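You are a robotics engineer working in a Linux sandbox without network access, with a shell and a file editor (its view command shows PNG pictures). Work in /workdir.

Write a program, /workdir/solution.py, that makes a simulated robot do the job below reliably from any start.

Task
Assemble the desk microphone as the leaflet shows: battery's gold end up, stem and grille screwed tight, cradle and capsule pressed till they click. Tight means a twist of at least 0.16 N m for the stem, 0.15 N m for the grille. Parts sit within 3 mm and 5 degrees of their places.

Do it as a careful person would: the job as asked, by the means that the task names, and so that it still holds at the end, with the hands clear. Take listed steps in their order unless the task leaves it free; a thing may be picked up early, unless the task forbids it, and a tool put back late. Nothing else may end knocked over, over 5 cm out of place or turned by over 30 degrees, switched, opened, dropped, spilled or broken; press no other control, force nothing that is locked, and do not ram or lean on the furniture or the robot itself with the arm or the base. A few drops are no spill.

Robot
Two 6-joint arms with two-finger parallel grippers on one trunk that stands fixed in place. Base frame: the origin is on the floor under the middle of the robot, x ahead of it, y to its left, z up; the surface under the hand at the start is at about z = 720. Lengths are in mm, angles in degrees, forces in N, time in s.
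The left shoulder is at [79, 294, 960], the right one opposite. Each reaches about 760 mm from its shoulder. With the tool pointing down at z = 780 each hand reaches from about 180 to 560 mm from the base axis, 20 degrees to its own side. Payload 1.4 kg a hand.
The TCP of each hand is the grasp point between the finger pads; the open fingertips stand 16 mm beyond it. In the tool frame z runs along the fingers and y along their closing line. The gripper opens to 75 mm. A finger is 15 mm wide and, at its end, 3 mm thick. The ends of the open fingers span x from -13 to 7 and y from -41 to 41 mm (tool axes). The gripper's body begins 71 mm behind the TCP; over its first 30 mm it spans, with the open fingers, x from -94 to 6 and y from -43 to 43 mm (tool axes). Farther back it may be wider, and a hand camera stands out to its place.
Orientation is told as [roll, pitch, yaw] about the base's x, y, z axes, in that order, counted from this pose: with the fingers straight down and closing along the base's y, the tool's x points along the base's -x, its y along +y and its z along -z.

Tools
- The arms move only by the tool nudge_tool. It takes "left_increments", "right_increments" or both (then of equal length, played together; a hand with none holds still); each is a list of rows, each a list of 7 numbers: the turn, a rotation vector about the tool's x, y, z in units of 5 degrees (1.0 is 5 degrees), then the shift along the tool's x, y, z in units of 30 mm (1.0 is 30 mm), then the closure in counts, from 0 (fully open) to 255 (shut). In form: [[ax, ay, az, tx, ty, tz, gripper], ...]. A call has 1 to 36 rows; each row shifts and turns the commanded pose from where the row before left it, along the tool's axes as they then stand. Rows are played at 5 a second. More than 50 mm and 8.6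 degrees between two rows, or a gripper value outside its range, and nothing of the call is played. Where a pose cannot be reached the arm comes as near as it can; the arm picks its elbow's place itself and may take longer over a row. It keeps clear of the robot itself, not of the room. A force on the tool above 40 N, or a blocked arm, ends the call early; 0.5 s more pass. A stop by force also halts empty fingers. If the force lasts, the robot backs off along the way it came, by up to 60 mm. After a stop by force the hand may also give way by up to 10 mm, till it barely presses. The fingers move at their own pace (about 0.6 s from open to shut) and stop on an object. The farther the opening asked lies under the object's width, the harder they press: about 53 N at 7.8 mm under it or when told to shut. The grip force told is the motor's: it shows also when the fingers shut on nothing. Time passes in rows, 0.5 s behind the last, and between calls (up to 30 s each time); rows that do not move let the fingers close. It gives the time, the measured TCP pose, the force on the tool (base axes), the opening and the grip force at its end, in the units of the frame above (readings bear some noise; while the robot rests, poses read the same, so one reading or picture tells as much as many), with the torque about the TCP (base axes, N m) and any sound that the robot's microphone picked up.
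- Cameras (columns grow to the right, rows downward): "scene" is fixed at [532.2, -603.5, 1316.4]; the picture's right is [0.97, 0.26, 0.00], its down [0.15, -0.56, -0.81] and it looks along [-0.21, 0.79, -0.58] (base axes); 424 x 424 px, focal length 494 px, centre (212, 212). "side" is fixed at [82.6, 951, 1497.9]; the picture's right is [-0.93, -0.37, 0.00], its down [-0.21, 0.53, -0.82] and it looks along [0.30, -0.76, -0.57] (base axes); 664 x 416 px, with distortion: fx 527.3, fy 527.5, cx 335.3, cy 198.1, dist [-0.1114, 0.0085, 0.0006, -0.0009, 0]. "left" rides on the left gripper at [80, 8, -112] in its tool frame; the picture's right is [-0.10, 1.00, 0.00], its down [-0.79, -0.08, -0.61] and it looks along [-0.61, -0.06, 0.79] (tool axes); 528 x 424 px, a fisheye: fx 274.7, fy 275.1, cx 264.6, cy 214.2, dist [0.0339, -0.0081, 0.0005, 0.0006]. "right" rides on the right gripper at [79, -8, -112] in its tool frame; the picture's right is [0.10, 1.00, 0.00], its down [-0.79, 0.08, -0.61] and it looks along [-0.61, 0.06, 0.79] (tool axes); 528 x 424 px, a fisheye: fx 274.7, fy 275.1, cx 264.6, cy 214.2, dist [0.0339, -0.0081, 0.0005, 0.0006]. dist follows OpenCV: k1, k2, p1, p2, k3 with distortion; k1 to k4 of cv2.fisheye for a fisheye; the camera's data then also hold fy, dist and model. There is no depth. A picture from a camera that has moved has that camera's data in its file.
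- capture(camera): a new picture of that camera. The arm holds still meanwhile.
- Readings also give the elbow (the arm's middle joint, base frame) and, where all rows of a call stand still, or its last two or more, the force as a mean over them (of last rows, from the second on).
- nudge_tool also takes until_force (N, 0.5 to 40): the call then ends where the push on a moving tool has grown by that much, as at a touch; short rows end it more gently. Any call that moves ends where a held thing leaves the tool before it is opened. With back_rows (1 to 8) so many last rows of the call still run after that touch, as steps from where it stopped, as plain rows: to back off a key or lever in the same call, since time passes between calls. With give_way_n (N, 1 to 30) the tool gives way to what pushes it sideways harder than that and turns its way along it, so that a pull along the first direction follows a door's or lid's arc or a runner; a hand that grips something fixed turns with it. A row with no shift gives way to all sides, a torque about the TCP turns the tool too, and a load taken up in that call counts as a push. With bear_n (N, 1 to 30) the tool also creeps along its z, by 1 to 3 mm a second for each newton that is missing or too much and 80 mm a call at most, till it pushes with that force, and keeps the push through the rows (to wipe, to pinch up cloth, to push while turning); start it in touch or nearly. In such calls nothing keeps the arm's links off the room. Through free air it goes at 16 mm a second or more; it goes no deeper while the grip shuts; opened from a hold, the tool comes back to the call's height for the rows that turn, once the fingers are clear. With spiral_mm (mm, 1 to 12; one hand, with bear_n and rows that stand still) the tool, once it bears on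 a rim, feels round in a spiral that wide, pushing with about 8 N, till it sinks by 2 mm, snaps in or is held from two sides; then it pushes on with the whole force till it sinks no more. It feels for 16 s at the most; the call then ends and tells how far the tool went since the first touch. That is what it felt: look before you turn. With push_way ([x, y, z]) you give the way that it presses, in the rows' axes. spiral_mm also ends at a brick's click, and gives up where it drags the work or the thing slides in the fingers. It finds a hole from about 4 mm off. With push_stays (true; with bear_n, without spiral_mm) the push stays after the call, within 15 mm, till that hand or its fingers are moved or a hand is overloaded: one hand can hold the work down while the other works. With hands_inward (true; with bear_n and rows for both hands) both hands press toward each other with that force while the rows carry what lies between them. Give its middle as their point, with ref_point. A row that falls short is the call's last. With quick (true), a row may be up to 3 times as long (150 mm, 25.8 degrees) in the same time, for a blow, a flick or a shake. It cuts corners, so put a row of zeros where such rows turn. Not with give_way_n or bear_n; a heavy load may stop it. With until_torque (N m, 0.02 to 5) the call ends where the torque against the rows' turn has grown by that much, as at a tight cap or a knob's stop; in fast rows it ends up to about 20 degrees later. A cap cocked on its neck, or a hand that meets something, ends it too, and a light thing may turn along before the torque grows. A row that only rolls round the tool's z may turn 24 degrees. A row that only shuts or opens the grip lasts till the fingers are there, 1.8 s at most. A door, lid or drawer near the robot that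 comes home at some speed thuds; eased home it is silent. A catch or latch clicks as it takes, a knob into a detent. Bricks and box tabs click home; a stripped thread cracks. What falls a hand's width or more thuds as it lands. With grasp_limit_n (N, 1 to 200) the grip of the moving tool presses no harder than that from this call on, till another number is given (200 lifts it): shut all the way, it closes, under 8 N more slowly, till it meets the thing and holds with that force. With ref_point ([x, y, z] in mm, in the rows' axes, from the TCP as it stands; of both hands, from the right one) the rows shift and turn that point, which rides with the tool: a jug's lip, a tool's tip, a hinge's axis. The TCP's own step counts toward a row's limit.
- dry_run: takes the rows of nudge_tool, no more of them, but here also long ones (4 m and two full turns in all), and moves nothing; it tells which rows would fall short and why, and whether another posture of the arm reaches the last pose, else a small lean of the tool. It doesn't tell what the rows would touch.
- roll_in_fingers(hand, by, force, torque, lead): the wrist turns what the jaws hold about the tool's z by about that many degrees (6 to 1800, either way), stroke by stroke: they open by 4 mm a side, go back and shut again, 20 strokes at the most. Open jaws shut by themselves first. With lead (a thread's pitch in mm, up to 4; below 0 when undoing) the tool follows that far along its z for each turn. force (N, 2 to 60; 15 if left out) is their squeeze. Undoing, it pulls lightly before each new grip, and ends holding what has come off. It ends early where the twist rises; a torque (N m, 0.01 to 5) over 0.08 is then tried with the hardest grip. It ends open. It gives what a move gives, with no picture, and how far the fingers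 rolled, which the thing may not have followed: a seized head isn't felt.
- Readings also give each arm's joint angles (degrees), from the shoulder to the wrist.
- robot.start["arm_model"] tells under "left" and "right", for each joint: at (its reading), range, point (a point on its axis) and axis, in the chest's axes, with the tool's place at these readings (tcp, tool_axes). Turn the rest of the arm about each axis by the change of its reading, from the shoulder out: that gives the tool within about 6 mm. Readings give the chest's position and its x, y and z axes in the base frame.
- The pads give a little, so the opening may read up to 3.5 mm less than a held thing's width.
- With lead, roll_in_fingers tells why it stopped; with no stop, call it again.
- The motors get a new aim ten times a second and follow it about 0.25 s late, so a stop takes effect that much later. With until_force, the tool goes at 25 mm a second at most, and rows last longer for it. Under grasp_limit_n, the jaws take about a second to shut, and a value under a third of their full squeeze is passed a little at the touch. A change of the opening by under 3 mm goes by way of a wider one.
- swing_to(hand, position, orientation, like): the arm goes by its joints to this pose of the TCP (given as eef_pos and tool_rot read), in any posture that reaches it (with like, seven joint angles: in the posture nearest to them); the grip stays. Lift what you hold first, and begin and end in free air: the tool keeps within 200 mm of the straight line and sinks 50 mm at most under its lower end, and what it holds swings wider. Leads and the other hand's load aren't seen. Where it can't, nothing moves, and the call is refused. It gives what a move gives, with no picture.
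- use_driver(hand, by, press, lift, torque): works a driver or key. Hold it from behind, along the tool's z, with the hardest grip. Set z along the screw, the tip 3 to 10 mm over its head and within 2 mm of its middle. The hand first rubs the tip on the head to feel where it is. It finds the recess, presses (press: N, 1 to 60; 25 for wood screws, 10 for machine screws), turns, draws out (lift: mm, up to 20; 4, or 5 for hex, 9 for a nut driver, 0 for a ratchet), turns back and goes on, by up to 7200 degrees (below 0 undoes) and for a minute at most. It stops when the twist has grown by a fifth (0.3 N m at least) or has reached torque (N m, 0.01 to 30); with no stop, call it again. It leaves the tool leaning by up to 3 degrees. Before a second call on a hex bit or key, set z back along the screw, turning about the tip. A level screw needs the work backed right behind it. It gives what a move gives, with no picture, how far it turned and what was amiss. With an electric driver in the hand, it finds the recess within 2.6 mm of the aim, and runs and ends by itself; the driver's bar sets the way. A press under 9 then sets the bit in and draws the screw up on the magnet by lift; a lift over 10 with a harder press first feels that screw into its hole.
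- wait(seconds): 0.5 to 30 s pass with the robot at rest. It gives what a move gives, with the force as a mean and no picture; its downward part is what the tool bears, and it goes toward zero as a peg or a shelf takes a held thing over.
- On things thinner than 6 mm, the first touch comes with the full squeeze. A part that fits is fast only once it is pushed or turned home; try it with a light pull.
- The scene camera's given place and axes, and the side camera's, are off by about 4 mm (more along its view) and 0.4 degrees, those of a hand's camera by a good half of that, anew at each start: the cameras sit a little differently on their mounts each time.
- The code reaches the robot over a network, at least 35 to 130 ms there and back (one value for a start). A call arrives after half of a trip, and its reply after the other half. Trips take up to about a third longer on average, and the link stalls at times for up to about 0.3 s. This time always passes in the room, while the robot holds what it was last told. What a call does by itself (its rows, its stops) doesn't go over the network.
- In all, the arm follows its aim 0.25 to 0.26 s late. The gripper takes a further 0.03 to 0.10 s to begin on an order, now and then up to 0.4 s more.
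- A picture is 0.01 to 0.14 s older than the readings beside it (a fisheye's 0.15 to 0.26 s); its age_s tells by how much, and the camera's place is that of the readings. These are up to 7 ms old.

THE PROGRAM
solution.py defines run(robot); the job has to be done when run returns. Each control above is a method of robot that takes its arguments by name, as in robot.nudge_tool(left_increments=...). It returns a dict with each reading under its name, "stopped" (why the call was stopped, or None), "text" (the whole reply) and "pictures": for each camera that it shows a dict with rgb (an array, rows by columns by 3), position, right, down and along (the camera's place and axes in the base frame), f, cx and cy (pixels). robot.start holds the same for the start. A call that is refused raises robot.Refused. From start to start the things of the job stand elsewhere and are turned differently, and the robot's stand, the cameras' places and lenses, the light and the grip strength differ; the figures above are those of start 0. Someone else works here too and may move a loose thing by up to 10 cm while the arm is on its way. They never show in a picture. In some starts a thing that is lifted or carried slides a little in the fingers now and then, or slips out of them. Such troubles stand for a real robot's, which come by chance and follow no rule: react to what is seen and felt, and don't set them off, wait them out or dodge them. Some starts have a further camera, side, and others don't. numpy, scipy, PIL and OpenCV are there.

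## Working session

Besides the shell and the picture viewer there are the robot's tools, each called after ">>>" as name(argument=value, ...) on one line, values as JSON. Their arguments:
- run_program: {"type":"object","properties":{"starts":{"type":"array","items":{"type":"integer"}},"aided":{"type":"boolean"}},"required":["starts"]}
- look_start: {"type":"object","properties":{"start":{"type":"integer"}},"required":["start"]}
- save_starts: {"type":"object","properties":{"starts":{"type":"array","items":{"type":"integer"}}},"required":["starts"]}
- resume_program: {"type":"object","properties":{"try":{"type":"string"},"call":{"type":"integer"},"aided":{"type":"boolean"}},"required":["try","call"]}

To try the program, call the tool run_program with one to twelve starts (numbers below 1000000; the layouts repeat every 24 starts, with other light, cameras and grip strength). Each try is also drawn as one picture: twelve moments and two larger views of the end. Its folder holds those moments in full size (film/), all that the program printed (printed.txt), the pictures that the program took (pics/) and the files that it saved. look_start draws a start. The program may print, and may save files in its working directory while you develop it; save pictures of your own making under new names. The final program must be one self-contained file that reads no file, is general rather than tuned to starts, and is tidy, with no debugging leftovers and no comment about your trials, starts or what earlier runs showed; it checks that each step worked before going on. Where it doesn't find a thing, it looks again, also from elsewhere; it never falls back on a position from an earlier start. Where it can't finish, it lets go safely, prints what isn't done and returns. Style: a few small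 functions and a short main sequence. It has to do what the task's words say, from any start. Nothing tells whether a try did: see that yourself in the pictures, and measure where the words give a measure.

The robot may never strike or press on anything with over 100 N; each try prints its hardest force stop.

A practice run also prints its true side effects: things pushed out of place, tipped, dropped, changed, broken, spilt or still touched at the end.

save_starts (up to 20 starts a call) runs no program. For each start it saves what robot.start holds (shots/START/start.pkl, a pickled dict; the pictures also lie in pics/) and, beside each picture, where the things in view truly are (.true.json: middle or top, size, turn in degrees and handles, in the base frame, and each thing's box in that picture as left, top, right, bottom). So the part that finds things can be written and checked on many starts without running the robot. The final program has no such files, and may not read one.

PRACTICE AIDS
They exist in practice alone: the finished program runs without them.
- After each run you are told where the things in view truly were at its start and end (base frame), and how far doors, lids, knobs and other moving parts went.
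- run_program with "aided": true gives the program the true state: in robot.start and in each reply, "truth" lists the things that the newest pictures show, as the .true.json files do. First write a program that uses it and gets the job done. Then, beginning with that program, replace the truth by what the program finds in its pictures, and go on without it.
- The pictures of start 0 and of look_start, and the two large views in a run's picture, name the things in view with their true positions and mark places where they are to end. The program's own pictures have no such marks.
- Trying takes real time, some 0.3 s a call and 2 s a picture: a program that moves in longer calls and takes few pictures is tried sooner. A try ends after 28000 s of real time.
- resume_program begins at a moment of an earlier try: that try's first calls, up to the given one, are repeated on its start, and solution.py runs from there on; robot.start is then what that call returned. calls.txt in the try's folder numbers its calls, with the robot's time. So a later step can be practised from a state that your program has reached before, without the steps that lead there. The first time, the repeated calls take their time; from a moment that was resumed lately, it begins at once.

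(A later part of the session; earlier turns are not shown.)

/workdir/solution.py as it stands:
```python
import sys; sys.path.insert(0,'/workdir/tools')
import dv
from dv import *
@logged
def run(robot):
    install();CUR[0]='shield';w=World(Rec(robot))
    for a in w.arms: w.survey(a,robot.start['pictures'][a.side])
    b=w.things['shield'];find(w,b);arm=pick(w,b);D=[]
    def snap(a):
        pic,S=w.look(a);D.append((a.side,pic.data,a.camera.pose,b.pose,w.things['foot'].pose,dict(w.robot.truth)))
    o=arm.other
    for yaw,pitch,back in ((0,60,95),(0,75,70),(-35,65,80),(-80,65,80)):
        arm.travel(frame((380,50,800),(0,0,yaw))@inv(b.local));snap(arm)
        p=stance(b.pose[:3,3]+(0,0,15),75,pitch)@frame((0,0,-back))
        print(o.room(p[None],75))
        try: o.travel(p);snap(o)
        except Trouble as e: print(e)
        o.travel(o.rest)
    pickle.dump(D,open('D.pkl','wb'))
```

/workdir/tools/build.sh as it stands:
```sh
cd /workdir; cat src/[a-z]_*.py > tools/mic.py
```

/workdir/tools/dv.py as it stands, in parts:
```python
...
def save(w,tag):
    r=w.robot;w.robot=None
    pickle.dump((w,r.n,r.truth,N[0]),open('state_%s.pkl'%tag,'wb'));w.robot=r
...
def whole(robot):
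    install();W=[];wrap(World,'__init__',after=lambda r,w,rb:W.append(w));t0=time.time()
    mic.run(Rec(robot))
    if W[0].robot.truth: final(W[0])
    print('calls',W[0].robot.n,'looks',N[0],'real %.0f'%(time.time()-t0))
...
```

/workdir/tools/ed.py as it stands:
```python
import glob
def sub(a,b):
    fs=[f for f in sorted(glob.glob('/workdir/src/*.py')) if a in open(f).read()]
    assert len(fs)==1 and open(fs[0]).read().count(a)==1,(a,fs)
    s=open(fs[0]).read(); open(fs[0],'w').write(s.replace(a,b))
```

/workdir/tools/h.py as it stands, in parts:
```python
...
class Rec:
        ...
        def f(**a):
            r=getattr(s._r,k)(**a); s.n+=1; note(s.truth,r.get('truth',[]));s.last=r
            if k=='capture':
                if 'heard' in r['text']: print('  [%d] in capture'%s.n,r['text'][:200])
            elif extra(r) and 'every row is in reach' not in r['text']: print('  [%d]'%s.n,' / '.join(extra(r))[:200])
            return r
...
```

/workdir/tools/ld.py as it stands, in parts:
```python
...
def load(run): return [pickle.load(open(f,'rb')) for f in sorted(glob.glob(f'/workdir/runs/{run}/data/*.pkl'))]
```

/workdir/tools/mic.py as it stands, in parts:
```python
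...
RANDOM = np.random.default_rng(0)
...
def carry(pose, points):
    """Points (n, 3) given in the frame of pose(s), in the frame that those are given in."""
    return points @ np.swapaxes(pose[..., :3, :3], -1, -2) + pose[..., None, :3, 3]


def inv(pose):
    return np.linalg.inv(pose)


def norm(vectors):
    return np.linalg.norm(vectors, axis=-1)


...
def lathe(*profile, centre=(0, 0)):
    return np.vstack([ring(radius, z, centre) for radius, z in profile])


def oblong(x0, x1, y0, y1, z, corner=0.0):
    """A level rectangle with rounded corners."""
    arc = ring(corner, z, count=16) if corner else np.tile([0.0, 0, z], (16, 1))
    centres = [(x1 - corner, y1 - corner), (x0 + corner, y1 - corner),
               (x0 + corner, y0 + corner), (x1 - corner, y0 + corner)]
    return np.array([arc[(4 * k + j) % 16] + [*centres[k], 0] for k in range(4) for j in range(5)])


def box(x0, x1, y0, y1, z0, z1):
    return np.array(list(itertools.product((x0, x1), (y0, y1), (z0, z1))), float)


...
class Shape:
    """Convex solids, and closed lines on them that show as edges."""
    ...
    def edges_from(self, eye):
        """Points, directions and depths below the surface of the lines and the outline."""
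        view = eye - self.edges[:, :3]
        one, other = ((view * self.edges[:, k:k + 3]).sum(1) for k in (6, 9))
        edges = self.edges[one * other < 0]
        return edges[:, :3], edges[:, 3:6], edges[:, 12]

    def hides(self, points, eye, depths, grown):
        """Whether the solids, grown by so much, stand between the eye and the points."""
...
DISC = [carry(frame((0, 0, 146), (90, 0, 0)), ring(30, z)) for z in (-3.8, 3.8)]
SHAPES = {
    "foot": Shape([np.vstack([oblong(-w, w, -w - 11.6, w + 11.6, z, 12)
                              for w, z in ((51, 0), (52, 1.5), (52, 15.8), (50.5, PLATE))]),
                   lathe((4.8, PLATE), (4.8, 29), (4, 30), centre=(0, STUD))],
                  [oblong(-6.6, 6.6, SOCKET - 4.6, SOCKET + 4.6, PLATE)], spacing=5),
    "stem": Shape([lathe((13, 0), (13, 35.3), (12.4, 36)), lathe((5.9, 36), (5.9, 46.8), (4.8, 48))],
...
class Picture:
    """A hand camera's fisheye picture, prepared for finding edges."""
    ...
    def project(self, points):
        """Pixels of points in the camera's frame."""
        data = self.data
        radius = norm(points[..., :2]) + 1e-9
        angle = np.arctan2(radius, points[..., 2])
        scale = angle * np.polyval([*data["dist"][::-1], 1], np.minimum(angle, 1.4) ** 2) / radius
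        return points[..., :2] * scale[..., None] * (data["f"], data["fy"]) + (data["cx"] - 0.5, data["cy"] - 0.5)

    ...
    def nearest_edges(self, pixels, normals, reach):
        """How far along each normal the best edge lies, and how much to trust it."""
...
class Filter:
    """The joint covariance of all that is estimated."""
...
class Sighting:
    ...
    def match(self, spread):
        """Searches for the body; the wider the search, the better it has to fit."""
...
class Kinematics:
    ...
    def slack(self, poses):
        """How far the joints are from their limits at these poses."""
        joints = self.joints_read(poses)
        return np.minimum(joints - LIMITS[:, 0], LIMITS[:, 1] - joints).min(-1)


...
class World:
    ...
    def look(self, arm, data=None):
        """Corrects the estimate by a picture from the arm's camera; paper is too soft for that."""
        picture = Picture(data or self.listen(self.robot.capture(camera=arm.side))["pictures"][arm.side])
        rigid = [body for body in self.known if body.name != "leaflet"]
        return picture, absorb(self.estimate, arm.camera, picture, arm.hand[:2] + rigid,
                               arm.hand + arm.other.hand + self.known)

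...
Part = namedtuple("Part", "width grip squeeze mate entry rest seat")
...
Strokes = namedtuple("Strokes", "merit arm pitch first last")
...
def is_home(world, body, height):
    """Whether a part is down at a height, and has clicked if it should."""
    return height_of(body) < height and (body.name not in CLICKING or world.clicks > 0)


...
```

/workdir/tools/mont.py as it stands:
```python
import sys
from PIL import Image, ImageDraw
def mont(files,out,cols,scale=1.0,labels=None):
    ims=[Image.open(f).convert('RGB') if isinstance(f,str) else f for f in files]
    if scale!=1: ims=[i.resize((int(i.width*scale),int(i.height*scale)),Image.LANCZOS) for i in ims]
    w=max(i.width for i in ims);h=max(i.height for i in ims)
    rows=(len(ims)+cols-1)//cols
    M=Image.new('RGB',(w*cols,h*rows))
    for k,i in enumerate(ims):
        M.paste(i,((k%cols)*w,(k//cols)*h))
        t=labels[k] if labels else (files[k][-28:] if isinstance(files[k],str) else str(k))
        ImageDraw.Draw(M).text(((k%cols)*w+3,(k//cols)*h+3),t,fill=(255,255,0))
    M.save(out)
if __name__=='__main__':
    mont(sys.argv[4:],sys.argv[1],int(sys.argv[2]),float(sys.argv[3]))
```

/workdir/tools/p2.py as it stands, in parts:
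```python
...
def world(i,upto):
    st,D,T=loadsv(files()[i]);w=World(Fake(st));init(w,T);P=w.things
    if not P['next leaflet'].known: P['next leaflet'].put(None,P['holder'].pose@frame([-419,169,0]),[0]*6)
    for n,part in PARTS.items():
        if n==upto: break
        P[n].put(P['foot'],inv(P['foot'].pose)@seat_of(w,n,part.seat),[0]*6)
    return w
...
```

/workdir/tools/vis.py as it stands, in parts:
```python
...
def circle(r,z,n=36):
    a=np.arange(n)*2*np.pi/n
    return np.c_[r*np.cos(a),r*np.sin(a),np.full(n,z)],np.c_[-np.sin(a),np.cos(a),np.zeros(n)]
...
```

View /tmp/a.png

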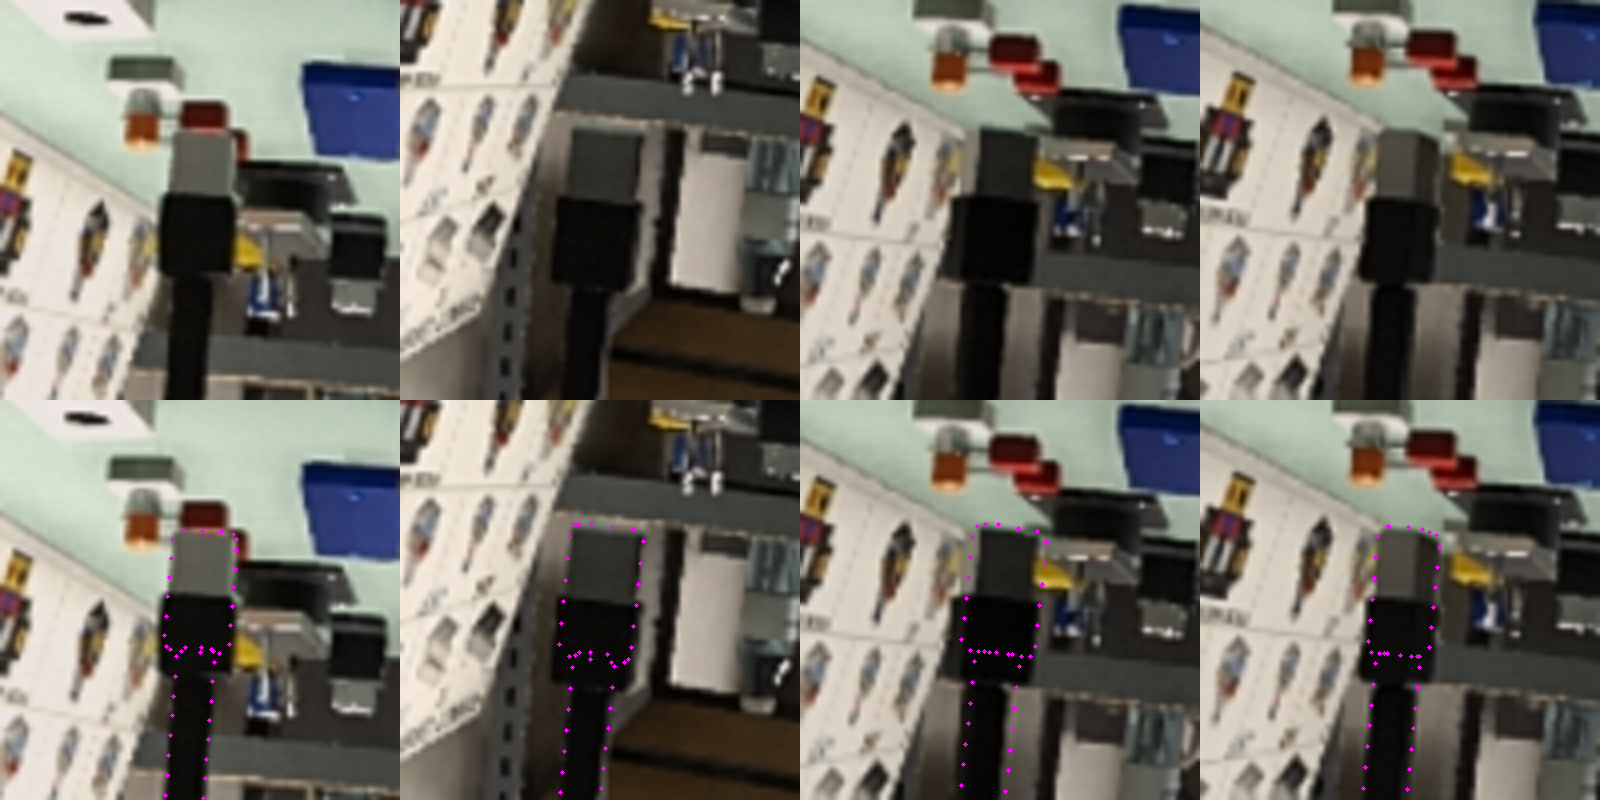

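```bash
cd /workdir; cat > /tmp/e1.py <<'E'
from ed import sub
sub('''    length = norm(end - start)
    count = max(1, round(length / spacing))
''','''    length, count = norm(end - start), max(1, round(norm((end - start) / spacing)))
''')
sub('''    "shield": Shape([box(-6, 6, -4, 4, 0, 24), box(-3.3, 3.3, -3.3, 3.3, 24, 117), np.vstack(DISC)],
                    spacing=4),''','''    "shield": Shape([box(-6, 6, -4, 4, 0, 14), box(-7, 7, -5, 5, 14, 29.5), box(-3.3, 3.3, -3.3, 3.3, 29.5, 117),
                     np.vstack(DISC)], [oblong(-7, 7, -5, 5, 29.5)], spacing=(3, 1, 7)),''')
E
tools/py /tmp/e1.py; sh tools/build.sh; cat > /tmp/v1.py <<'E'
from h import *
D=pickle.load(open('runs/037_start4/D.pkl','rb'))[0::2]+pickle.load(open('runs/036_start4/D.pkl','rb'))
W=Image.new('RGB',(1500,1000))
for i,(side,data,cam,pose,foot,T) in enumerate(D):
    pic=Picture(data);V=inv(cam)@pose;s=5;c=np.array([240,60])
    im=cv2.resize(data['rgb'][60:260,240:290],None,fx=s,fy=s,interpolation=cv2.INTER_CUBIC)
    im=(255*(im/255)**.6).astype(np.uint8)
    pts,dr,dp=SHAPES['shield'].edges_from(inv(V)[:3,3]);k=~SHAPES['shield'].hides(pts,inv(V)[:3,3],dp,-.6);pts,dr=pts[k],dr[k]
    u=pic.project(carry(V,pts));a=pic.project(carry(V,pts+.1*dr))-u;n=a[:,::-1]*(1,-1)/norm(a)[:,None]
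    n*=np.sign(np.where(abs(dr[:,1])>.9,n[:,1],n[:,0]))[:,None]
    o,t=pic.nearest_edges(u,n,2.5);cr=abs(dr[:,1])>.9
    print(i,inv(V)[:3,3],' '.join('z%.0f x%.0f: %.1f(%.1f)'%(z,pts[cr&(pts[:,2].round()==z),0].mean(),np.median(o[cr&(pts[:,2].round()==z)]),t[cr&(pts[:,2].round()==z)].mean()) for z in np.unique(pts[cr,2].round())))
    for lo,hi in((0,14),(14,29.5),(29.6,115),(116,180)):
        print('    ',lo,*['%.2f'%np.average(o[m],weights=t[m]+1e-6) if m.any() else '-' for m in [(~cr)&(pts[:,2]>lo)&(pts[:,2]<hi)&(pts[:,1]*sg>0) for sg in(-1,1)]],end='')
    print()
    for p in u-c: cv2.circle(im,(int((p[0]+.5)*s),int((p[1]+.5)*s)),1,(255,0,255),-1)
    W.paste(Image.fromarray(im),(250*i,0))
W.save('/tmp/a.png')
E
tools/py /tmp/v1.py
```

```text
0 [-102.5    8.   251.3] z0 x-6: 0.2(1.0) z14 x-7: -0.7(0.6) z30 x-1: -0.8(0.5) z129 x-25: -0.5(0.6) z171 x17: -0.0(1.0)
     0 -0.04 -     14 0.56 -0.42     29.6 -0.60 0.43     116 -0.16 -0.06
1 [-102.7    8.1  251.4] z0 x-6: 0.1(0.9) z14 x-7: -0.7(0.6) z30 x-1: -0.8(0.5) z129 x-25: -0.8(0.6) z171 x17: -0.0(0.8)
     0 0.78 -     14 0.88 0.26     29.6 -0.27 0.89     116 -0.17 -0.05
2 [-102.7    8.   251.4] z0 x-6: 0.1(1.0) z14 x-7: -0.6(0.8) z30 x-1: -1.0(0.5) z129 x-25: -0.6(0.8) z171 x17: 0.0(1.0)
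     0 -1.78 -     14 0.94 0.75     29.6 -0.07 0.46     116 -0.18 -0.37
3 [-102.7    8.1  251.4] z0 x-6: 0.0(0.9) z14 x-7: -0.6(0.9) z30 x-1: -0.5(0.3) z129 x-25: 0.3(0.9) z171 x17: -0.1(0.6)
     0 0.75 -     14 1.51 -2.18     29.6 0.30 0.18     116 -0.15 -0.41
4 [-102.4    8.   251.2] z0 x-6: 0.1(0.8) z14 x-7: -0.5(0.8) z30 x-1: -2.5(0.1) z129 x-25: -0.6(1.0) z171 x17: 0.1(0.9)
     0 -0.28 -     14 0.11 -0.31     29.6 -0.99 0.02     116 -0.05 -0.34
5 [-102.2    8.1  251.2] z0 x-6: 0.1(1.0) z14 x-7: -0.7(0.4) z30 x-1: -0.8(0.7) z129 x-25: -1.1(0.4) z171 x17: 0.0(1.0)
     0 -0.07 -     14 0.12 -1.72     29.6 -1.01 0.39     116 -0.11 -0.27
```

View /tmp/a.png

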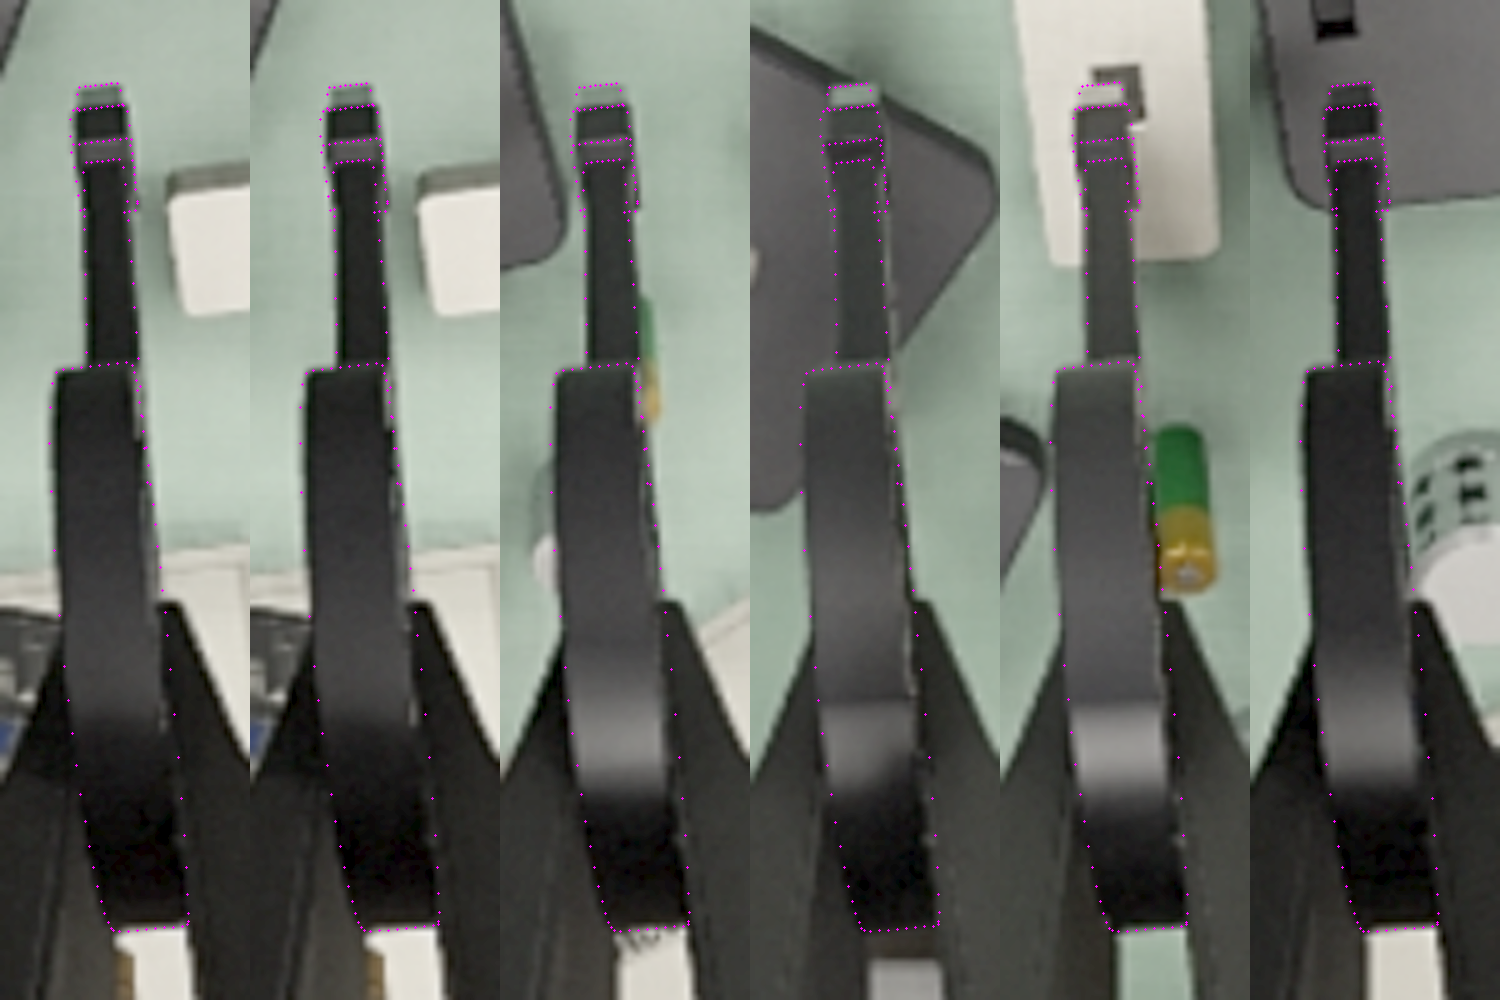

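```bash
cd /workdir; cat > /tmp/e1.py <<'E'
from ed import sub
sub('''[box(-6, 6, -4, 4, 0, 14), box(-7, 7, -5, 5, 14, 29.5), box(-3.3, 3.3, -3.3, 3.3, 29.5, 117),
                     np.vstack(DISC)]''','''[box(-6, 6, -4, 4, 1.3, 14), box(-7, 7, -5, 5, 14, 29.5), lathe((3.5, 29.5), (3.5, 117)),
                     np.vstack(DISC)]''')
sub('"battery": Part(13.8, 42, 45, "body", 142, 117, 105)','"battery": Part(13.8, 44, 45, "body", 142, 114, 105)')
sub('''        self.parent, self.local, self.known, self.rated, self.tries = None, np.eye(4), False, 0, 0
''','''        self.parent, self.local, self.known, self.seen, self.rated, self.tries = None, np.eye(4), False, False, 0, 0
''')
sub('''        self.parent, self.local, self.known = parent, local, True
''','''        self.parent, self.local, self.known, self.seen = parent, local, True, False
''')
sub('''    prior, moved, sightings = estimate.covariance.copy(), 0, {}
    for body in bodies * 2:
''','''    prior, moved, sightings = estimate.covariance.copy(), 0, {}
    for body in bodies * 2:
        body.seen = body in sightings and sightings[body].seen
''')
sub('''        rows, misses = sighting.match(spread)
        if sighting.seen:
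''','''        rows, misses = sighting.match(spread)
        body.seen = sighting.seen
        if sighting.seen:
''')
sub('''    if not getattr(arm.world.look(arm)[1].get(body), "seen", False):
''','''    arm.world.look(arm)
    if not body.seen:
''')
sub('''    if not is_home(world, body, part.seat + 2):
        _, arm, grip''','''    if not (body.seen and is_home(world, body, part.seat + 2)):
        _, arm, grip''')
sub('''        if not is_home(world, body, part.seat + 2):
            raise''','''        if not (body.seen and is_home(world, body, part.seat + 2)):
            raise''')
sub('self.robot, self.estimate, self.clicks = robot, Filter(), 0','self.robot, self.estimate, self.clicks, self.failures = robot, Filter(), 0, 0')
sub('''    def listen(self, reply):''','''    def whim(self, count=None):
        """Random factors on the merits of plans, so that a plan that has failed isn't made again."""
        return RANDOM.uniform(1 - 0.12 * min(self.failures, 4), 1, count)

    def listen(self, reply):''')
sub('''    merits = merits + 0.0005 * arm.kin.slack(tools)''','''    merits = merits * arm.world.whim(len(room)) + 0.0005 * arm.kin.slack(tools)''')
sub('''(0, 0.9, 1)) * (1 - grip.cost)''','''(0, 0.9, 1)) * (1 - grip.cost) * world.whim()''')
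sub('''options.append(Strokes(merits.max(), arm''','''options.append(Strokes(merits.max() * arm.world.whim(), arm''')
sub('''    for _ in range(8):
        try:
            find''','''    for world.failures in range(8):
        try:
            find''')
E
tools/py /tmp/e1.py; sh tools/build.sh; cat tools/p3.py; cat shots/1/pics/*scene.true.json | python -c "
import json,sys
for t in json.load(sys.stdin): print(t['name'],t['centre'],t['yaw'])
"; ls shots | tr '\n' ' '
```

```text
import sys; sys.path.insert(0,'/workdir/tools')
from p2 import *
for arg in sys.argv[1:]:
    i,n=arg.split(':');w=world(int(i),n);b=w.things[n];part=PARTS[n]
    print(arg,'at',b.pose[:2,3],'leaflet frame',(inv(w.things['leaflet'].pose)@b.pose)[:2,3],{k:(t.pose-b.pose)[:2,3] for k,t in w.things.items() if t is not b and norm((t.pose-b.pose)[:2,3])<140 and t.parent is None})
    for rise,lead,side in((0,8,0),(6,8,0),(10,8,0),(6,12,0),(10,12,0),(6,12,5),(6,12,-5)):
      R=[]
      for arm in w.arms:
        for pitch in np.arange(-45,66,3):
                hs=np.arange(0,360,4.);tool=b.pose@grip_at(part.grip+rise,pitch,hs,lead)@frame(side*X)
                r=arm.room(tool,part.width+11,[b],(arm.other.rest,75))
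                r[arm.kin.slack(tool)<0]=-9;k=r.argmax();R.append((r[k],arm,pitch,rise,hs[k],tool[k]))
      for arm in w.arms:
        r,arm,p,rise,h,t=max((x for x in R if x[1] is arm),key=lambda x:x[0])
        if r>-1: print('   %.2f %s p%d +%d lead%d x%d h%.0f'%(r,arm.side,p,rise,lead,side,np.degrees(np.arctan2(-t[0,1],t[1,1]))),why(w,arm,t,part.width+11,b),'| back %.2f up %.2f'%tuple(arm.room(np.array([t@frame(-45*Z),raised(t,45)]),part.width+11,[b],(arm.other.rest,75))))
0 1 10 11 12 13 14 15 16 17 18 19 2 20 21 22 23 3 4 5 6 7 8 9 Traceback (most recent call last):
  File "<string>", line 3, in <module>
    for t in json.load(sys.stdin): print(t['name'],t['centre'],t['yaw'])
                                         ~^^^^^^^^
TypeError: string indices must be integers, not 'str'
```

>>> look_start(start=25)

```text
t: 0.0
left_eef_pos: [285.5, 173.3, 991.2]
left_tool_rot: [0.1, 0.0, 0.0]
left_force: [-0.7, 0.1, -0.7]
left_torque: [0.0, -0.01, 0.02]
left_width: 74.9
left_grip_force: 0.1
left_joint angles: [25.3, 5.7, 0.0, 96.1, 78.3, 90.1, 25.3]
left_elbow: [102.0, 279.9, 1223.0]
right_eef_pos: [314.9, -110.6, 958.4]
right_tool_rot: [-0.2, 0.0, 0.2]
right_force: [-0.1, 0.2, 0.4]
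right_torque: [-0.04, 0.01, -0.02]
right_width: 74.9
right_grip_force: 0.0
right_joint angles: [32.4, 18.1, 0.0, 88.4, 73.5, 90.1, 32.3]
right_elbow: [145.8, -244.9, 1210.9]
chest position: [-0.1, -0.2, 960.0]
chest axes: [[1.0, 0.0002, 0.0], [-0.0002, 1.0, 0.0], [0.0, 0.0, 1.0]]
pictures: runs/038_start25/pics/000_scene.png, runs/038_start25/pics/000_right.png, runs/038_start25/pics/000_left.png, runs/038_start25/pics/000_side.png
```

```bash
cd /workdir; tools/py tools/p3.py 1:sleeve 2:stem 18:stem; tools/py tools/mont.py /tmp/a.png 3 1 runs/038_start25/pics/000_scene.png runs/038_start25/pics/000_side.png
```

```text
1:sleeve at [730. -31.] leaflet frame [ 248.2 -123.7] {'grille': array([-99., -39.])}
   -0.37 right p60 +0 lead8 x0 h13 table -11mm@[  88   -9 -122] grille 1mm@[  35    0 -122] slack 8 | back 0.38 up 0.43
   -0.17 right p60 +6 lead8 x0 h29 table -5mm@[  88   -9 -122] grille 2mm@[  47    0 -122] slack 11 | back 0.58 up 0.47
   -0.04 right p60 +10 lead8 x0 h13 table -1mm@[  88   -9 -122] grille 5mm@[  47    0 -122] slack 10 | back 0.71 up 0.57
   -0.11 right p60 +6 lead12 x0 h5 table -3mm@[  88   -9 -122] grille 16mm@[  47    0 -122] slack 0 | back 0.64 up 0.65
   0.16 right p57 +10 lead12 x0 h21 grille 7mm@[  58    0 -122] table 9mm@[  88   -9 -122] slack 3 | back 1.00 up 0.52
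   0.03 right p57 +6 lead12 x5 h13 table 1mm@[  88   -9 -122] grille 9mm@[  47    0 -122] slack 2 | back 0.85 up 0.61
   0.04 right p60 +6 lead12 x-5 h9 table 1mm@[  88   -9 -122] grille 11mm@[  47    0 -122] slack 7 | back 0.79 up 0.71
2:stem at [621. 105.] leaflet frame [-95. -98.] {'holder': array([-71.,  36.]), 'leaflet': array([ 98., -95.]), 'battery': array([-109.,   49.]), 'shield': array([-71.,  36.])}
   0.40 left p51 +0 lead8 x0 h-76 shield 10mm@[-33 -27 -85] leaflet 16mm@link slack 36 | back 0.13 up 0.21
   -0.00 right p51 +0 lead8 x0 h24 foot -0mm@[  88   -9 -122] shield 2mm@[ -44    0 -100] slack 16 | back -0.43 up -0.44
   0.41 left p54 +6 lead8 x0 h-76 shield 10mm@[-33 -27 -85] table 15mm@[  88   -9 -122] slack 40 | back 0.09 up 0.18
   0.05 right p51 +6 lead8 x0 h28 shield 1mm@[-55  27 -85] foot 6mm@[  88   -9 -122] slack 19 | back -0.15 up -0.37
   0.38 left p-33 +10 lead8 x0 h-140 foot 11mm@[-82 -28 -58] shield 22mm@[-11 -27 -85] slack 6 | back 0.56 up 0.17
   0.07 right p51 +10 lead8 x0 h52 foot 2mm@[  88    9 -122] shield 10mm@[-55  27 -85] slack 12 | back 0.82 up 0.40
   0.43 left p-33 +6 lead12 x0 h-136 foot 11mm@[-82 -28 -58] shield 27mm@[-11 -27 -85] slack 7 | back 0.88 up 0.25
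   0.28 right p51 +6 lead12 x0 h56 foot 8mm@[  88   -9 -122] shield 13mm@[-77  27 -85] slack 10 | back 0.96 up 0.54
   0.46 left p-36 +10 lead12 x0 h-136 foot 9mm@[-82 -28 -58] shield 28mm@[-11 -27 -85] slack 11 | back 0.92 up 0.51
   0.41 right p51 +10 lead12 x0 h56 foot 12mm@[  88   -9 -122] shield 13mm@[-77  27 -85] slack 10 | back 0.96 up 0.53
   0.40 left p-36 +6 lead12 x5 h-136 foot 8mm@[-82 -28 -58] shield 27mm@[-11 -27 -85] slack 11 | back 0.89 up 0.41
   0.15 right p51 +6 lead12 x5 h56 foot 5mm@[  88   -9 -122] shield 12mm@[-77  27 -85] slack 15 | back 1.00 up 0.55
   0.42 left p-30 +6 lead12 x-5 h-140 foot 14mm@[-82 -28 -58] shield 23mm@[-11 -27 -85] slack 7 | back 0.58 up 0.23
   0.14 right p54 +6 lead12 x-5 h56 foot 4mm@[  88   -9 -122] shield 12mm@[-77  27 -85] slack 20 | back 1.00 up 0.57
18:stem at [413.  81.] leaflet frame [-121. -206.] {'foot': array([  -5., -121.]), 'holder': array([37., 10.]), 'cradle': array([-44.,  72.]), 'battery': array([-40., -33.]), 'shield': array([37., 10.])}
   0.36 left p51 +0 lead8 x0 h-24 cradle 6mm@[ -1  26 -41] shield 9mm@[-82  28 -58] slack 35 | back 1.00 up 0.44
   0.36 right p51 +0 lead8 x0 h-24 cradle 6mm@[ -1  26 -41] shield 9mm@[-82  28 -58] slack 37 | back 1.00 up 0.44
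   0.51 left p54 +6 lead8 x0 h-32 table 15mm@[  88   -9 -122] shield 10mm@[-82  28 -58] slack 33 | back 1.00 up 0.51
   0.51 right p54 +6 lead8 x0 h-32 table 15mm@[  88   -9 -122] shield 10mm@[-82  28 -58] slack 25 | back 0.83 up 0.51
   0.64 left p54 +10 lead8 x0 h-24 table 19mm@[  88   -9 -122] battery 9mm@[ -7 -23 -27] slack 33 | back 1.00 up 0.70
   0.64 right p54 +10 lead8 x0 h-24 table 19mm@[  88   -9 -122] battery 9mm@[ -7 -23 -27] slack 34 | back 1.00 up 0.70
   0.59 left p51 +6 lead12 x0 h-24 shield 12mm@[-82  28 -58] battery 9mm@[ -7 -23 -27] slack 34 | back 1.00 up 0.59
   0.59 right p51 +6 lead12 x0 h-24 shield 12mm@[-82  28 -58] battery 9mm@[ -7 -23 -27] slack 37 | back 1.00 up 0.59
   0.72 left p54 +10 lead12 x0 h-28 table 22mm@[  88   -9 -122] shield 15mm@[-82  28 -58] slack 32 | back 1.00 up 0.76
   0.72 right p54 +10 lead12 x0 h-28 table 22mm@[  88   -9 -122] shield 15mm@[-82  28 -58] slack 31 | back 1.00 up 0.76
   0.55 left p48 +6 lead12 x5 h-20 battery 7mm@[ -7 -23 -27] shield 11mm@[-82  28 -58] slack 37 | back 1.00 up 0.57
   0.55 right p48 +6 lead12 x5 h-20 battery 7mm@[ -7 -23 -27] shield 11mm@[-82  28 -58] slack 41 | back 1.00 up 0.57
   0.71 left p54 +6 lead12 x-5 h-24 shield 14mm@[-82  28 -58] table 22mm@[  88   -9 -122] slack 33 | back 1.00 up 0.73
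   0.71 right p54 +6 lead12 x-5 h-24 shield 14mm@[-82  28 -58] table 22mm@[  88   -9 -122] slack 34 | back 1.00 up 0.73
```

View /tmp/a.png

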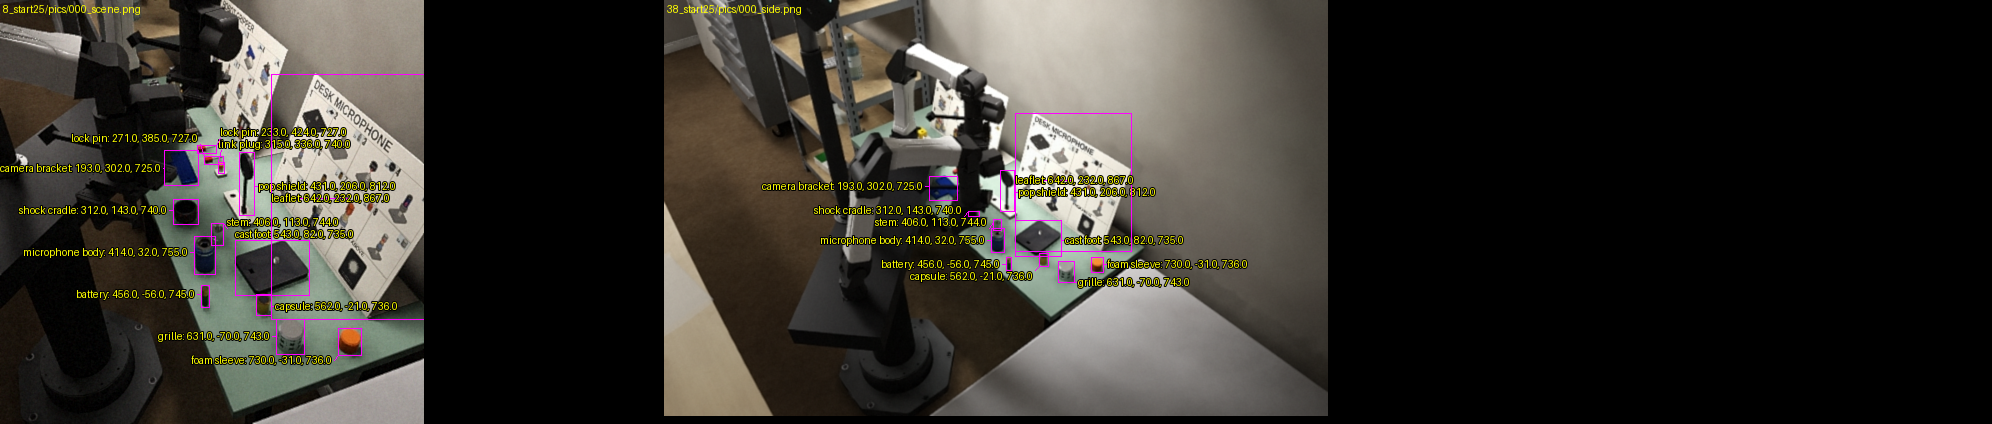

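```bash
cd /workdir; cat > /tmp/e1.py <<'E'
from ed import sub
sub('46, 51, 56, 60)','46, 51, 54, 57, 60)')
sub('''for rise, lead in ((0, 8), (6, 8), (10, 12))[:2 + (pitch > 45)]''','''for rise, lead in ((0, 8), (6, 8), (6, 12), (10, 12))[:2 + 2 * (pitch > 45)]''')
E
tools/py /tmp/e1.py; sh tools/build.sh; cat > tools/dev_solution.py <<'E'
import sys; sys.path.insert(0,'/workdir/tools')
import dv
def run(robot): dv.whole(robot)
E
cp tools/dev_solution.py solution.py
```

```text
(no output)
```

>>> run_program(starts=[48,49,50,51], aided=true)

```text
start 48: the program ran to its end; ended at 969 s after 603 calls; force stops 0; side effects: none; picture: runs/039_start48/film.png
truly, at the start (base frame, mm): cast foot middle [370.0, 21.0, 735.0], turned 9.0 degrees; microphone body middle [522.0, 40.0, 755.0], turned 146.0 degrees; battery middle [473.0, 147.0, 745.0], turned 119.0 degrees; foam sleeve middle [474.0, -63.0, 736.0], turned 23.0 degrees; pop shield middle [500.0, 141.0, 812.0], turned -90.0 degrees; stem middle [526.0, -87.0, 744.0], turned -177.0 degrees; shock cradle middle [357.0, 227.0, 740.0], turned -133.0 degrees; capsule middle [379.0, -123.0, 736.0], turned 34.0 degrees; grille middle [539.0, -176.0, 743.0], turned -158.0 degrees; camera bracket middle [400.0, 377.0, 725.0], turned -94.0 degrees; link plug middle [510.0, 315.0, 740.0], turned -90.0 degrees; lock pin middle [514.0, 380.0, 727.0], turned -90.0 degrees; lock pin middle [514.0, 435.0, 727.0], turned -90.0 degrees; thumb nut middle [361.0, 510.0, 733.0], turned -90.0 degrees; leaflet middle [654.0, 26.0, 867.0], turned -90.0 degrees
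truly, at the end (base frame, mm): cast foot middle [370.0, 20.0, 735.0], turned 9.0 degrees; microphone body middle [368.0, 32.0, 827.0], turned -44.0 degrees; battery middle [368.0, 32.0, 850.0], turned 94.0 degrees; foam sleeve middle [368.0, 32.0, 878.0], turned -44.0 degrees; pop shield middle [377.0, -26.0, 812.0], turned 9.0 degrees; stem middle [368.0, 31.0, 762.0], turned 127.0 degrees; shock cradle middle [368.0, 31.0, 795.0], turned 113.0 degrees; capsule middle [368.0, 32.0, 872.0], turned 155.0 degrees; grille middle [368.0, 32.0, 877.0], turned 167.0 degrees; thumb nut middle [361.0, 510.0, 733.0], turned -90.0 degrees; camera bracket middle [400.0, 377.0, 725.0], turned -94.0 degrees; lock pin middle [514.0, 380.0, 727.0], turned -90.0 degrees; lock pin middle [514.0, 435.0, 727.0], turned -90.0 degrees; link plug middle [510.0, 315.0, 740.0], turned -90.0 degrees

start 49: the program ran to its end; ended at 111 s after 80 calls; force stops 0; side effects: none; picture: runs/039_start49/film.png
truly, at the start (base frame, mm): cast foot middle [543.0, 82.0, 735.0], turned -40.0 degrees; microphone body middle [414.0, 32.0, 755.0], turned -85.0 degrees; battery middle [456.0, -56.0, 745.0], turned -84.0 degrees; foam sleeve middle [730.0, -31.0, 736.0], turned -95.0 degrees; pop shield middle [431.0, 206.0, 812.0], turned -45.0 degrees; stem middle [406.0, 113.0, 744.0], turned 105.0 degrees; shock cradle middle [312.0, 143.0, 740.0], turned 151.0 degrees; capsule middle [562.0, -21.0, 736.0], turned 38.0 degrees; grille middle [631.0, -70.0, 743.0], turned 46.0 degrees; link plug middle [315.0, 336.0, 740.0], turned -45.0 degrees; camera bracket middle [193.0, 302.0, 725.0], turned -49.0 degrees; lock pin middle [271.0, 385.0, 727.0], turned -45.0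 degrees; leaflet middle [642.0, 232.0, 867.0], turned -45.0 degrees; lock pin middle [233.0, 424.0, 727.0], turned -45.0 degrees
truly, at the end (base frame, mm): cast foot middle [543.0, 82.0, 735.0], turned -40.0 degrees; microphone body middle [414.0, 32.0, 755.0], turned -85.0 degrees; battery middle [456.0, -56.0, 745.0], turned -84.0 degrees; foam sleeve middle [730.0, -31.0, 736.0], turned -95.0 degrees; pop shield middle [431.0, 206.0, 812.0], turned -45.0 degrees; stem middle [550.0, 91.0, 768.0], turned -19.0 degrees; shock cradle middle [312.0, 143.0, 740.0], turned 151.0 degrees; capsule middle [562.0, -21.0, 736.0], turned 38.0 degrees; grille middle [631.0, -70.0, 743.0], turned 46.0 degrees; lock pin middle [233.0, 424.0, 727.0], turned -45.0 degrees; lock pin middle [271.0, 385.0, 727.0], turned -45.0 degrees; link plug middle [315.0, 336.0, 740.0], turned -45.0 degrees; leaflet middle [253.0, 621.0, 867.0], turned -45.0 degrees; camera bracket middle [193.0, 302.0, 725.0], turned -49.0 degrees; gripper body middle [-33.0, 603.0, 753.0], turned -47.0 degrees; padded finger middle [2.0, 681.0, 758.0], turned -45.0 degrees

start 50: the program ran to its end; ended at 229 s after 151 calls; force stops 0; side effects: none; picture: runs/039_start50/film.png
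truly, at the start (base frame, mm): cast foot middle [497.0, -2.0, 735.0], turned -73.0 degrees; microphone body middle [488.0, -136.0, 755.0], turned 68.0 degrees; battery middle [512.0, 154.0, 745.0], turned 121.0 degrees; foam sleeve middle [608.0, -117.0, 736.0], turned 104.0 degrees; pop shield middle [550.0, 141.0, 812.0], turned -90.0 degrees; stem middle [621.0, 105.0, 744.0], turned -16.0 degrees; shock cradle middle [421.0, 199.0, 740.0], turned 3.0 degrees; capsule middle [471.0, 102.0, 736.0], turned -112.0 degrees; grille middle [531.0, -211.0, 743.0], turned 154.0 degrees; camera bracket middle [450.0, 377.0, 725.0], turned -94.0 degrees; link plug middle [560.0, 315.0, 740.0], turned -90.0 degrees; leaflet middle [719.0, 10.0, 867.0], turned -90.0 degrees; lock pin middle [564.0, 380.0, 727.0], turned -90.0 degrees
truly, at the end (base frame, mm): cast foot middle [497.0, -2.0, 735.0], turned -73.0 degrees; microphone body middle [488.0, -136.0, 755.0], turned 68.0 degrees; battery middle [512.0, 154.0, 745.0], turned 121.0 degrees; foam sleeve middle [608.0, -117.0, 736.0], turned 104.0 degrees; pop shield middle [550.0, 141.0, 812.0], turned -90.0 degrees; stem middle [508.0, 2.0, 768.0], turned 50.0 degrees; shock cradle middle [421.0, 199.0, 740.0], turned 3.0 degrees; capsule middle [471.0, 102.0, 736.0], turned -112.0 degrees; grille middle [531.0, -211.0, 743.0], turned 154.0 degrees; thumb nut middle [411.0, 510.0, 733.0], turned -90.0 degrees; camera bracket middle [450.0, 377.0, 725.0], turned -94.0 degrees; lock pin middle [564.0, 380.0, 727.0], turned -90.0 degrees; lock pin middle [564.0, 435.0, 727.0], turned -90.0 degrees; link plug middle [560.0, 315.0, 740.0], turned -90.0 degrees

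start 51: the program ran to its end; ended at 854 s after 557 calls; force stops 0; side effects: none; picture: runs/039_start51/film.png
truly, at the start (base frame, mm): cast foot middle [321.0, 85.0, 735.0], turned -125.0 degrees; microphone body middle [466.0, 136.0, 755.0], turned 37.0 degrees; battery middle [468.0, 0.0, 745.0], turned -169.0 degrees; foam sleeve middle [450.0, 266.0, 736.0], turned 176.0 degrees; pop shield middle [400.0, 241.0, 812.0], turned -90.0 degrees; stem middle [473.0, 55.0, 744.0], turned 79.0 degrees; shock cradle middle [276.0, 302.0, 740.0], turned -101.0 degrees; capsule middle [435.0, -55.0, 736.0], turned -72.0 degrees; grille middle [274.0, -56.0, 743.0], turned -167.0 degrees; link plug middle [410.0, 415.0, 740.0], turned -90.0 degrees; leaflet middle [573.0, 79.0, 867.0], turned -90.0 degrees; camera bracket middle [300.0, 477.0, 725.0], turned -94.0 degrees; lock pin middle [414.0, 480.0, 727.0], turned -90.0 degrees; lock pin middle [414.0, 535.0, 727.0], turned -90.0 degrees; thumb nut middle [261.0, 610.0, 733.0], turned -90.0 degrees
truly, at the end (base frame, mm): cast foot middle [321.0, 86.0, 735.0], turned -125.0 degrees; microphone body middle [330.0, 79.0, 827.0], turned 32.0 degrees; battery middle [330.0, 79.0, 850.0], turned -141.0 degrees; foam sleeve middle [331.0, 79.0, 878.0], turned -130.0 degrees; pop shield middle [283.0, 112.0, 812.0], turned -125.0 degrees; stem middle [331.0, 79.0, 762.0], turned 9.0 degrees; shock cradle middle [331.0, 79.0, 795.0], turned 129.0 degrees; capsule middle [330.0, 79.0, 872.0], turned -33.0 degrees; grille middle [330.0, 79.0, 877.0], turned -127.0 degrees; camera bracket middle [300.0, 477.0, 725.0], turned -94.0 degrees; link plug middle [410.0, 415.0, 740.0], turned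 -90.0 degrees; lock pin middle [414.0, 480.0, 727.0], turned -90.0 degrees; thumb nut middle [261.0, 610.0, 733.0], turned -90.0 degrees; lock pin middle [414.0, 535.0, 727.0], turned -90.0 degrees; leaflet middle [569.0, 660.0, 867.0], turned -90.0 degrees
```

```bash
cd /workdir; cat > tools/st.sh <<'E'
# usage: st.sh rundirs...   (troubles and end state)
cd /workdir; for r in "$@"; do echo "## $r"; grep -E '^(stem|cradle|body|battery|capsule|sleeve|grille|shield):|^Stopped|^Not done|^The |^calls|Error|  File|heard: [^s]|END grille-' runs/$r/log.txt | sed 's/; the commanded pose is now the measured one//' | cut -c1-200 | uniq -c | sed 's/^ *1 //; s/  */ /g'; grep '^END' runs/$r/log.txt | grep true | sed 's/END \(...\)[a-z]* true/\1/; s/ yaw.*//; s/  */ /g; s/\[ /[/; s/ \]/]/; s/tilt/t/' | tr '\n' ';'; echo; done
E
sh tools/st.sh $(ls runs | tail -4)
```

```text
## 039_start48
shield: the right arm has no clear way
The microphone is assembled.
END grille-body 211 stem-foot 118
calls 603 looks 99 real 1446
ste [-0.2 -0.4] z18 t0;cra [-0.2 -0.4] z54 t0;bod [-0.2 0.6] z71 t0;bat [-0.2 0.6] z105 t0;cap [-0.2 0.6] z136 t0;sle [-0.2 0.6] z142 t0;gri [-0.2 0.6] z133 t0;shi [-0.3 -0.1] z4 t0;
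## 039_start49
 6 stem: the left arm can't reach that far
Stopped: the left arm can't reach that far
Not done: stem, cradle, body, battery, capsule, sleeve, grille, shield
END grille-body 131 stem-foot 21
calls 80 looks 15 real 170
ste [-0.4 0.2] z24 t0;cra [-238.4 52.2] z0 t0;bod [-136.4 -58.8] z0 t0;bat [-94.4 -146.8] z0 t0;cap [11.6 -111.8] z0 t0;sle [179.6 -121.8] z0 t0;gri [80.6 -160.8] z0 t0;shi [-82.1 159.6] z4 t0;
## 039_start50
stem: it doesn't go in
stem: the right arm can't reach that far
 3 stem: the fingers don't get round the stem
stem: the right arm can't reach that far
Stopped: the right arm can't reach that far
Not done: stem, cradle, body, battery, capsule, sleeve, grille, shield
END grille-body 86 stem-foot 123
calls 151 looks 28 real 334
ste [0. 0.6] z24 t0;cra [-87. 197.6] z0 t0;bod [-20. -137.4] z0 t0;bat [4. 152.6] z0 t0;cap [-37. 100.6] z0 t0;sle [100. -118.4] z0 t0;gri [23. -212.4] z0 t0;shi [97.5 156.6] z4 t0;
## 039_start51
grille: row 1 steps farther than a row can; nothing moved
The microphone is assembled.
END grille-body 201 stem-foot 134
calls 556 looks 91 real 1343
ste [0.6 -0.4] z18 t0;cra [0.6 -0.4] z54 t0;bod [-0.4 -0.4] z71 t0;bat [-0.4 -0.4] z105 t0;cap [-0.4 -0.4] z136 t0;sle [0.6 -0.4] z142 t0;gri [-0.4 -0.4] z133 t0;shi [0.1 -0.7] z4 t0;
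```

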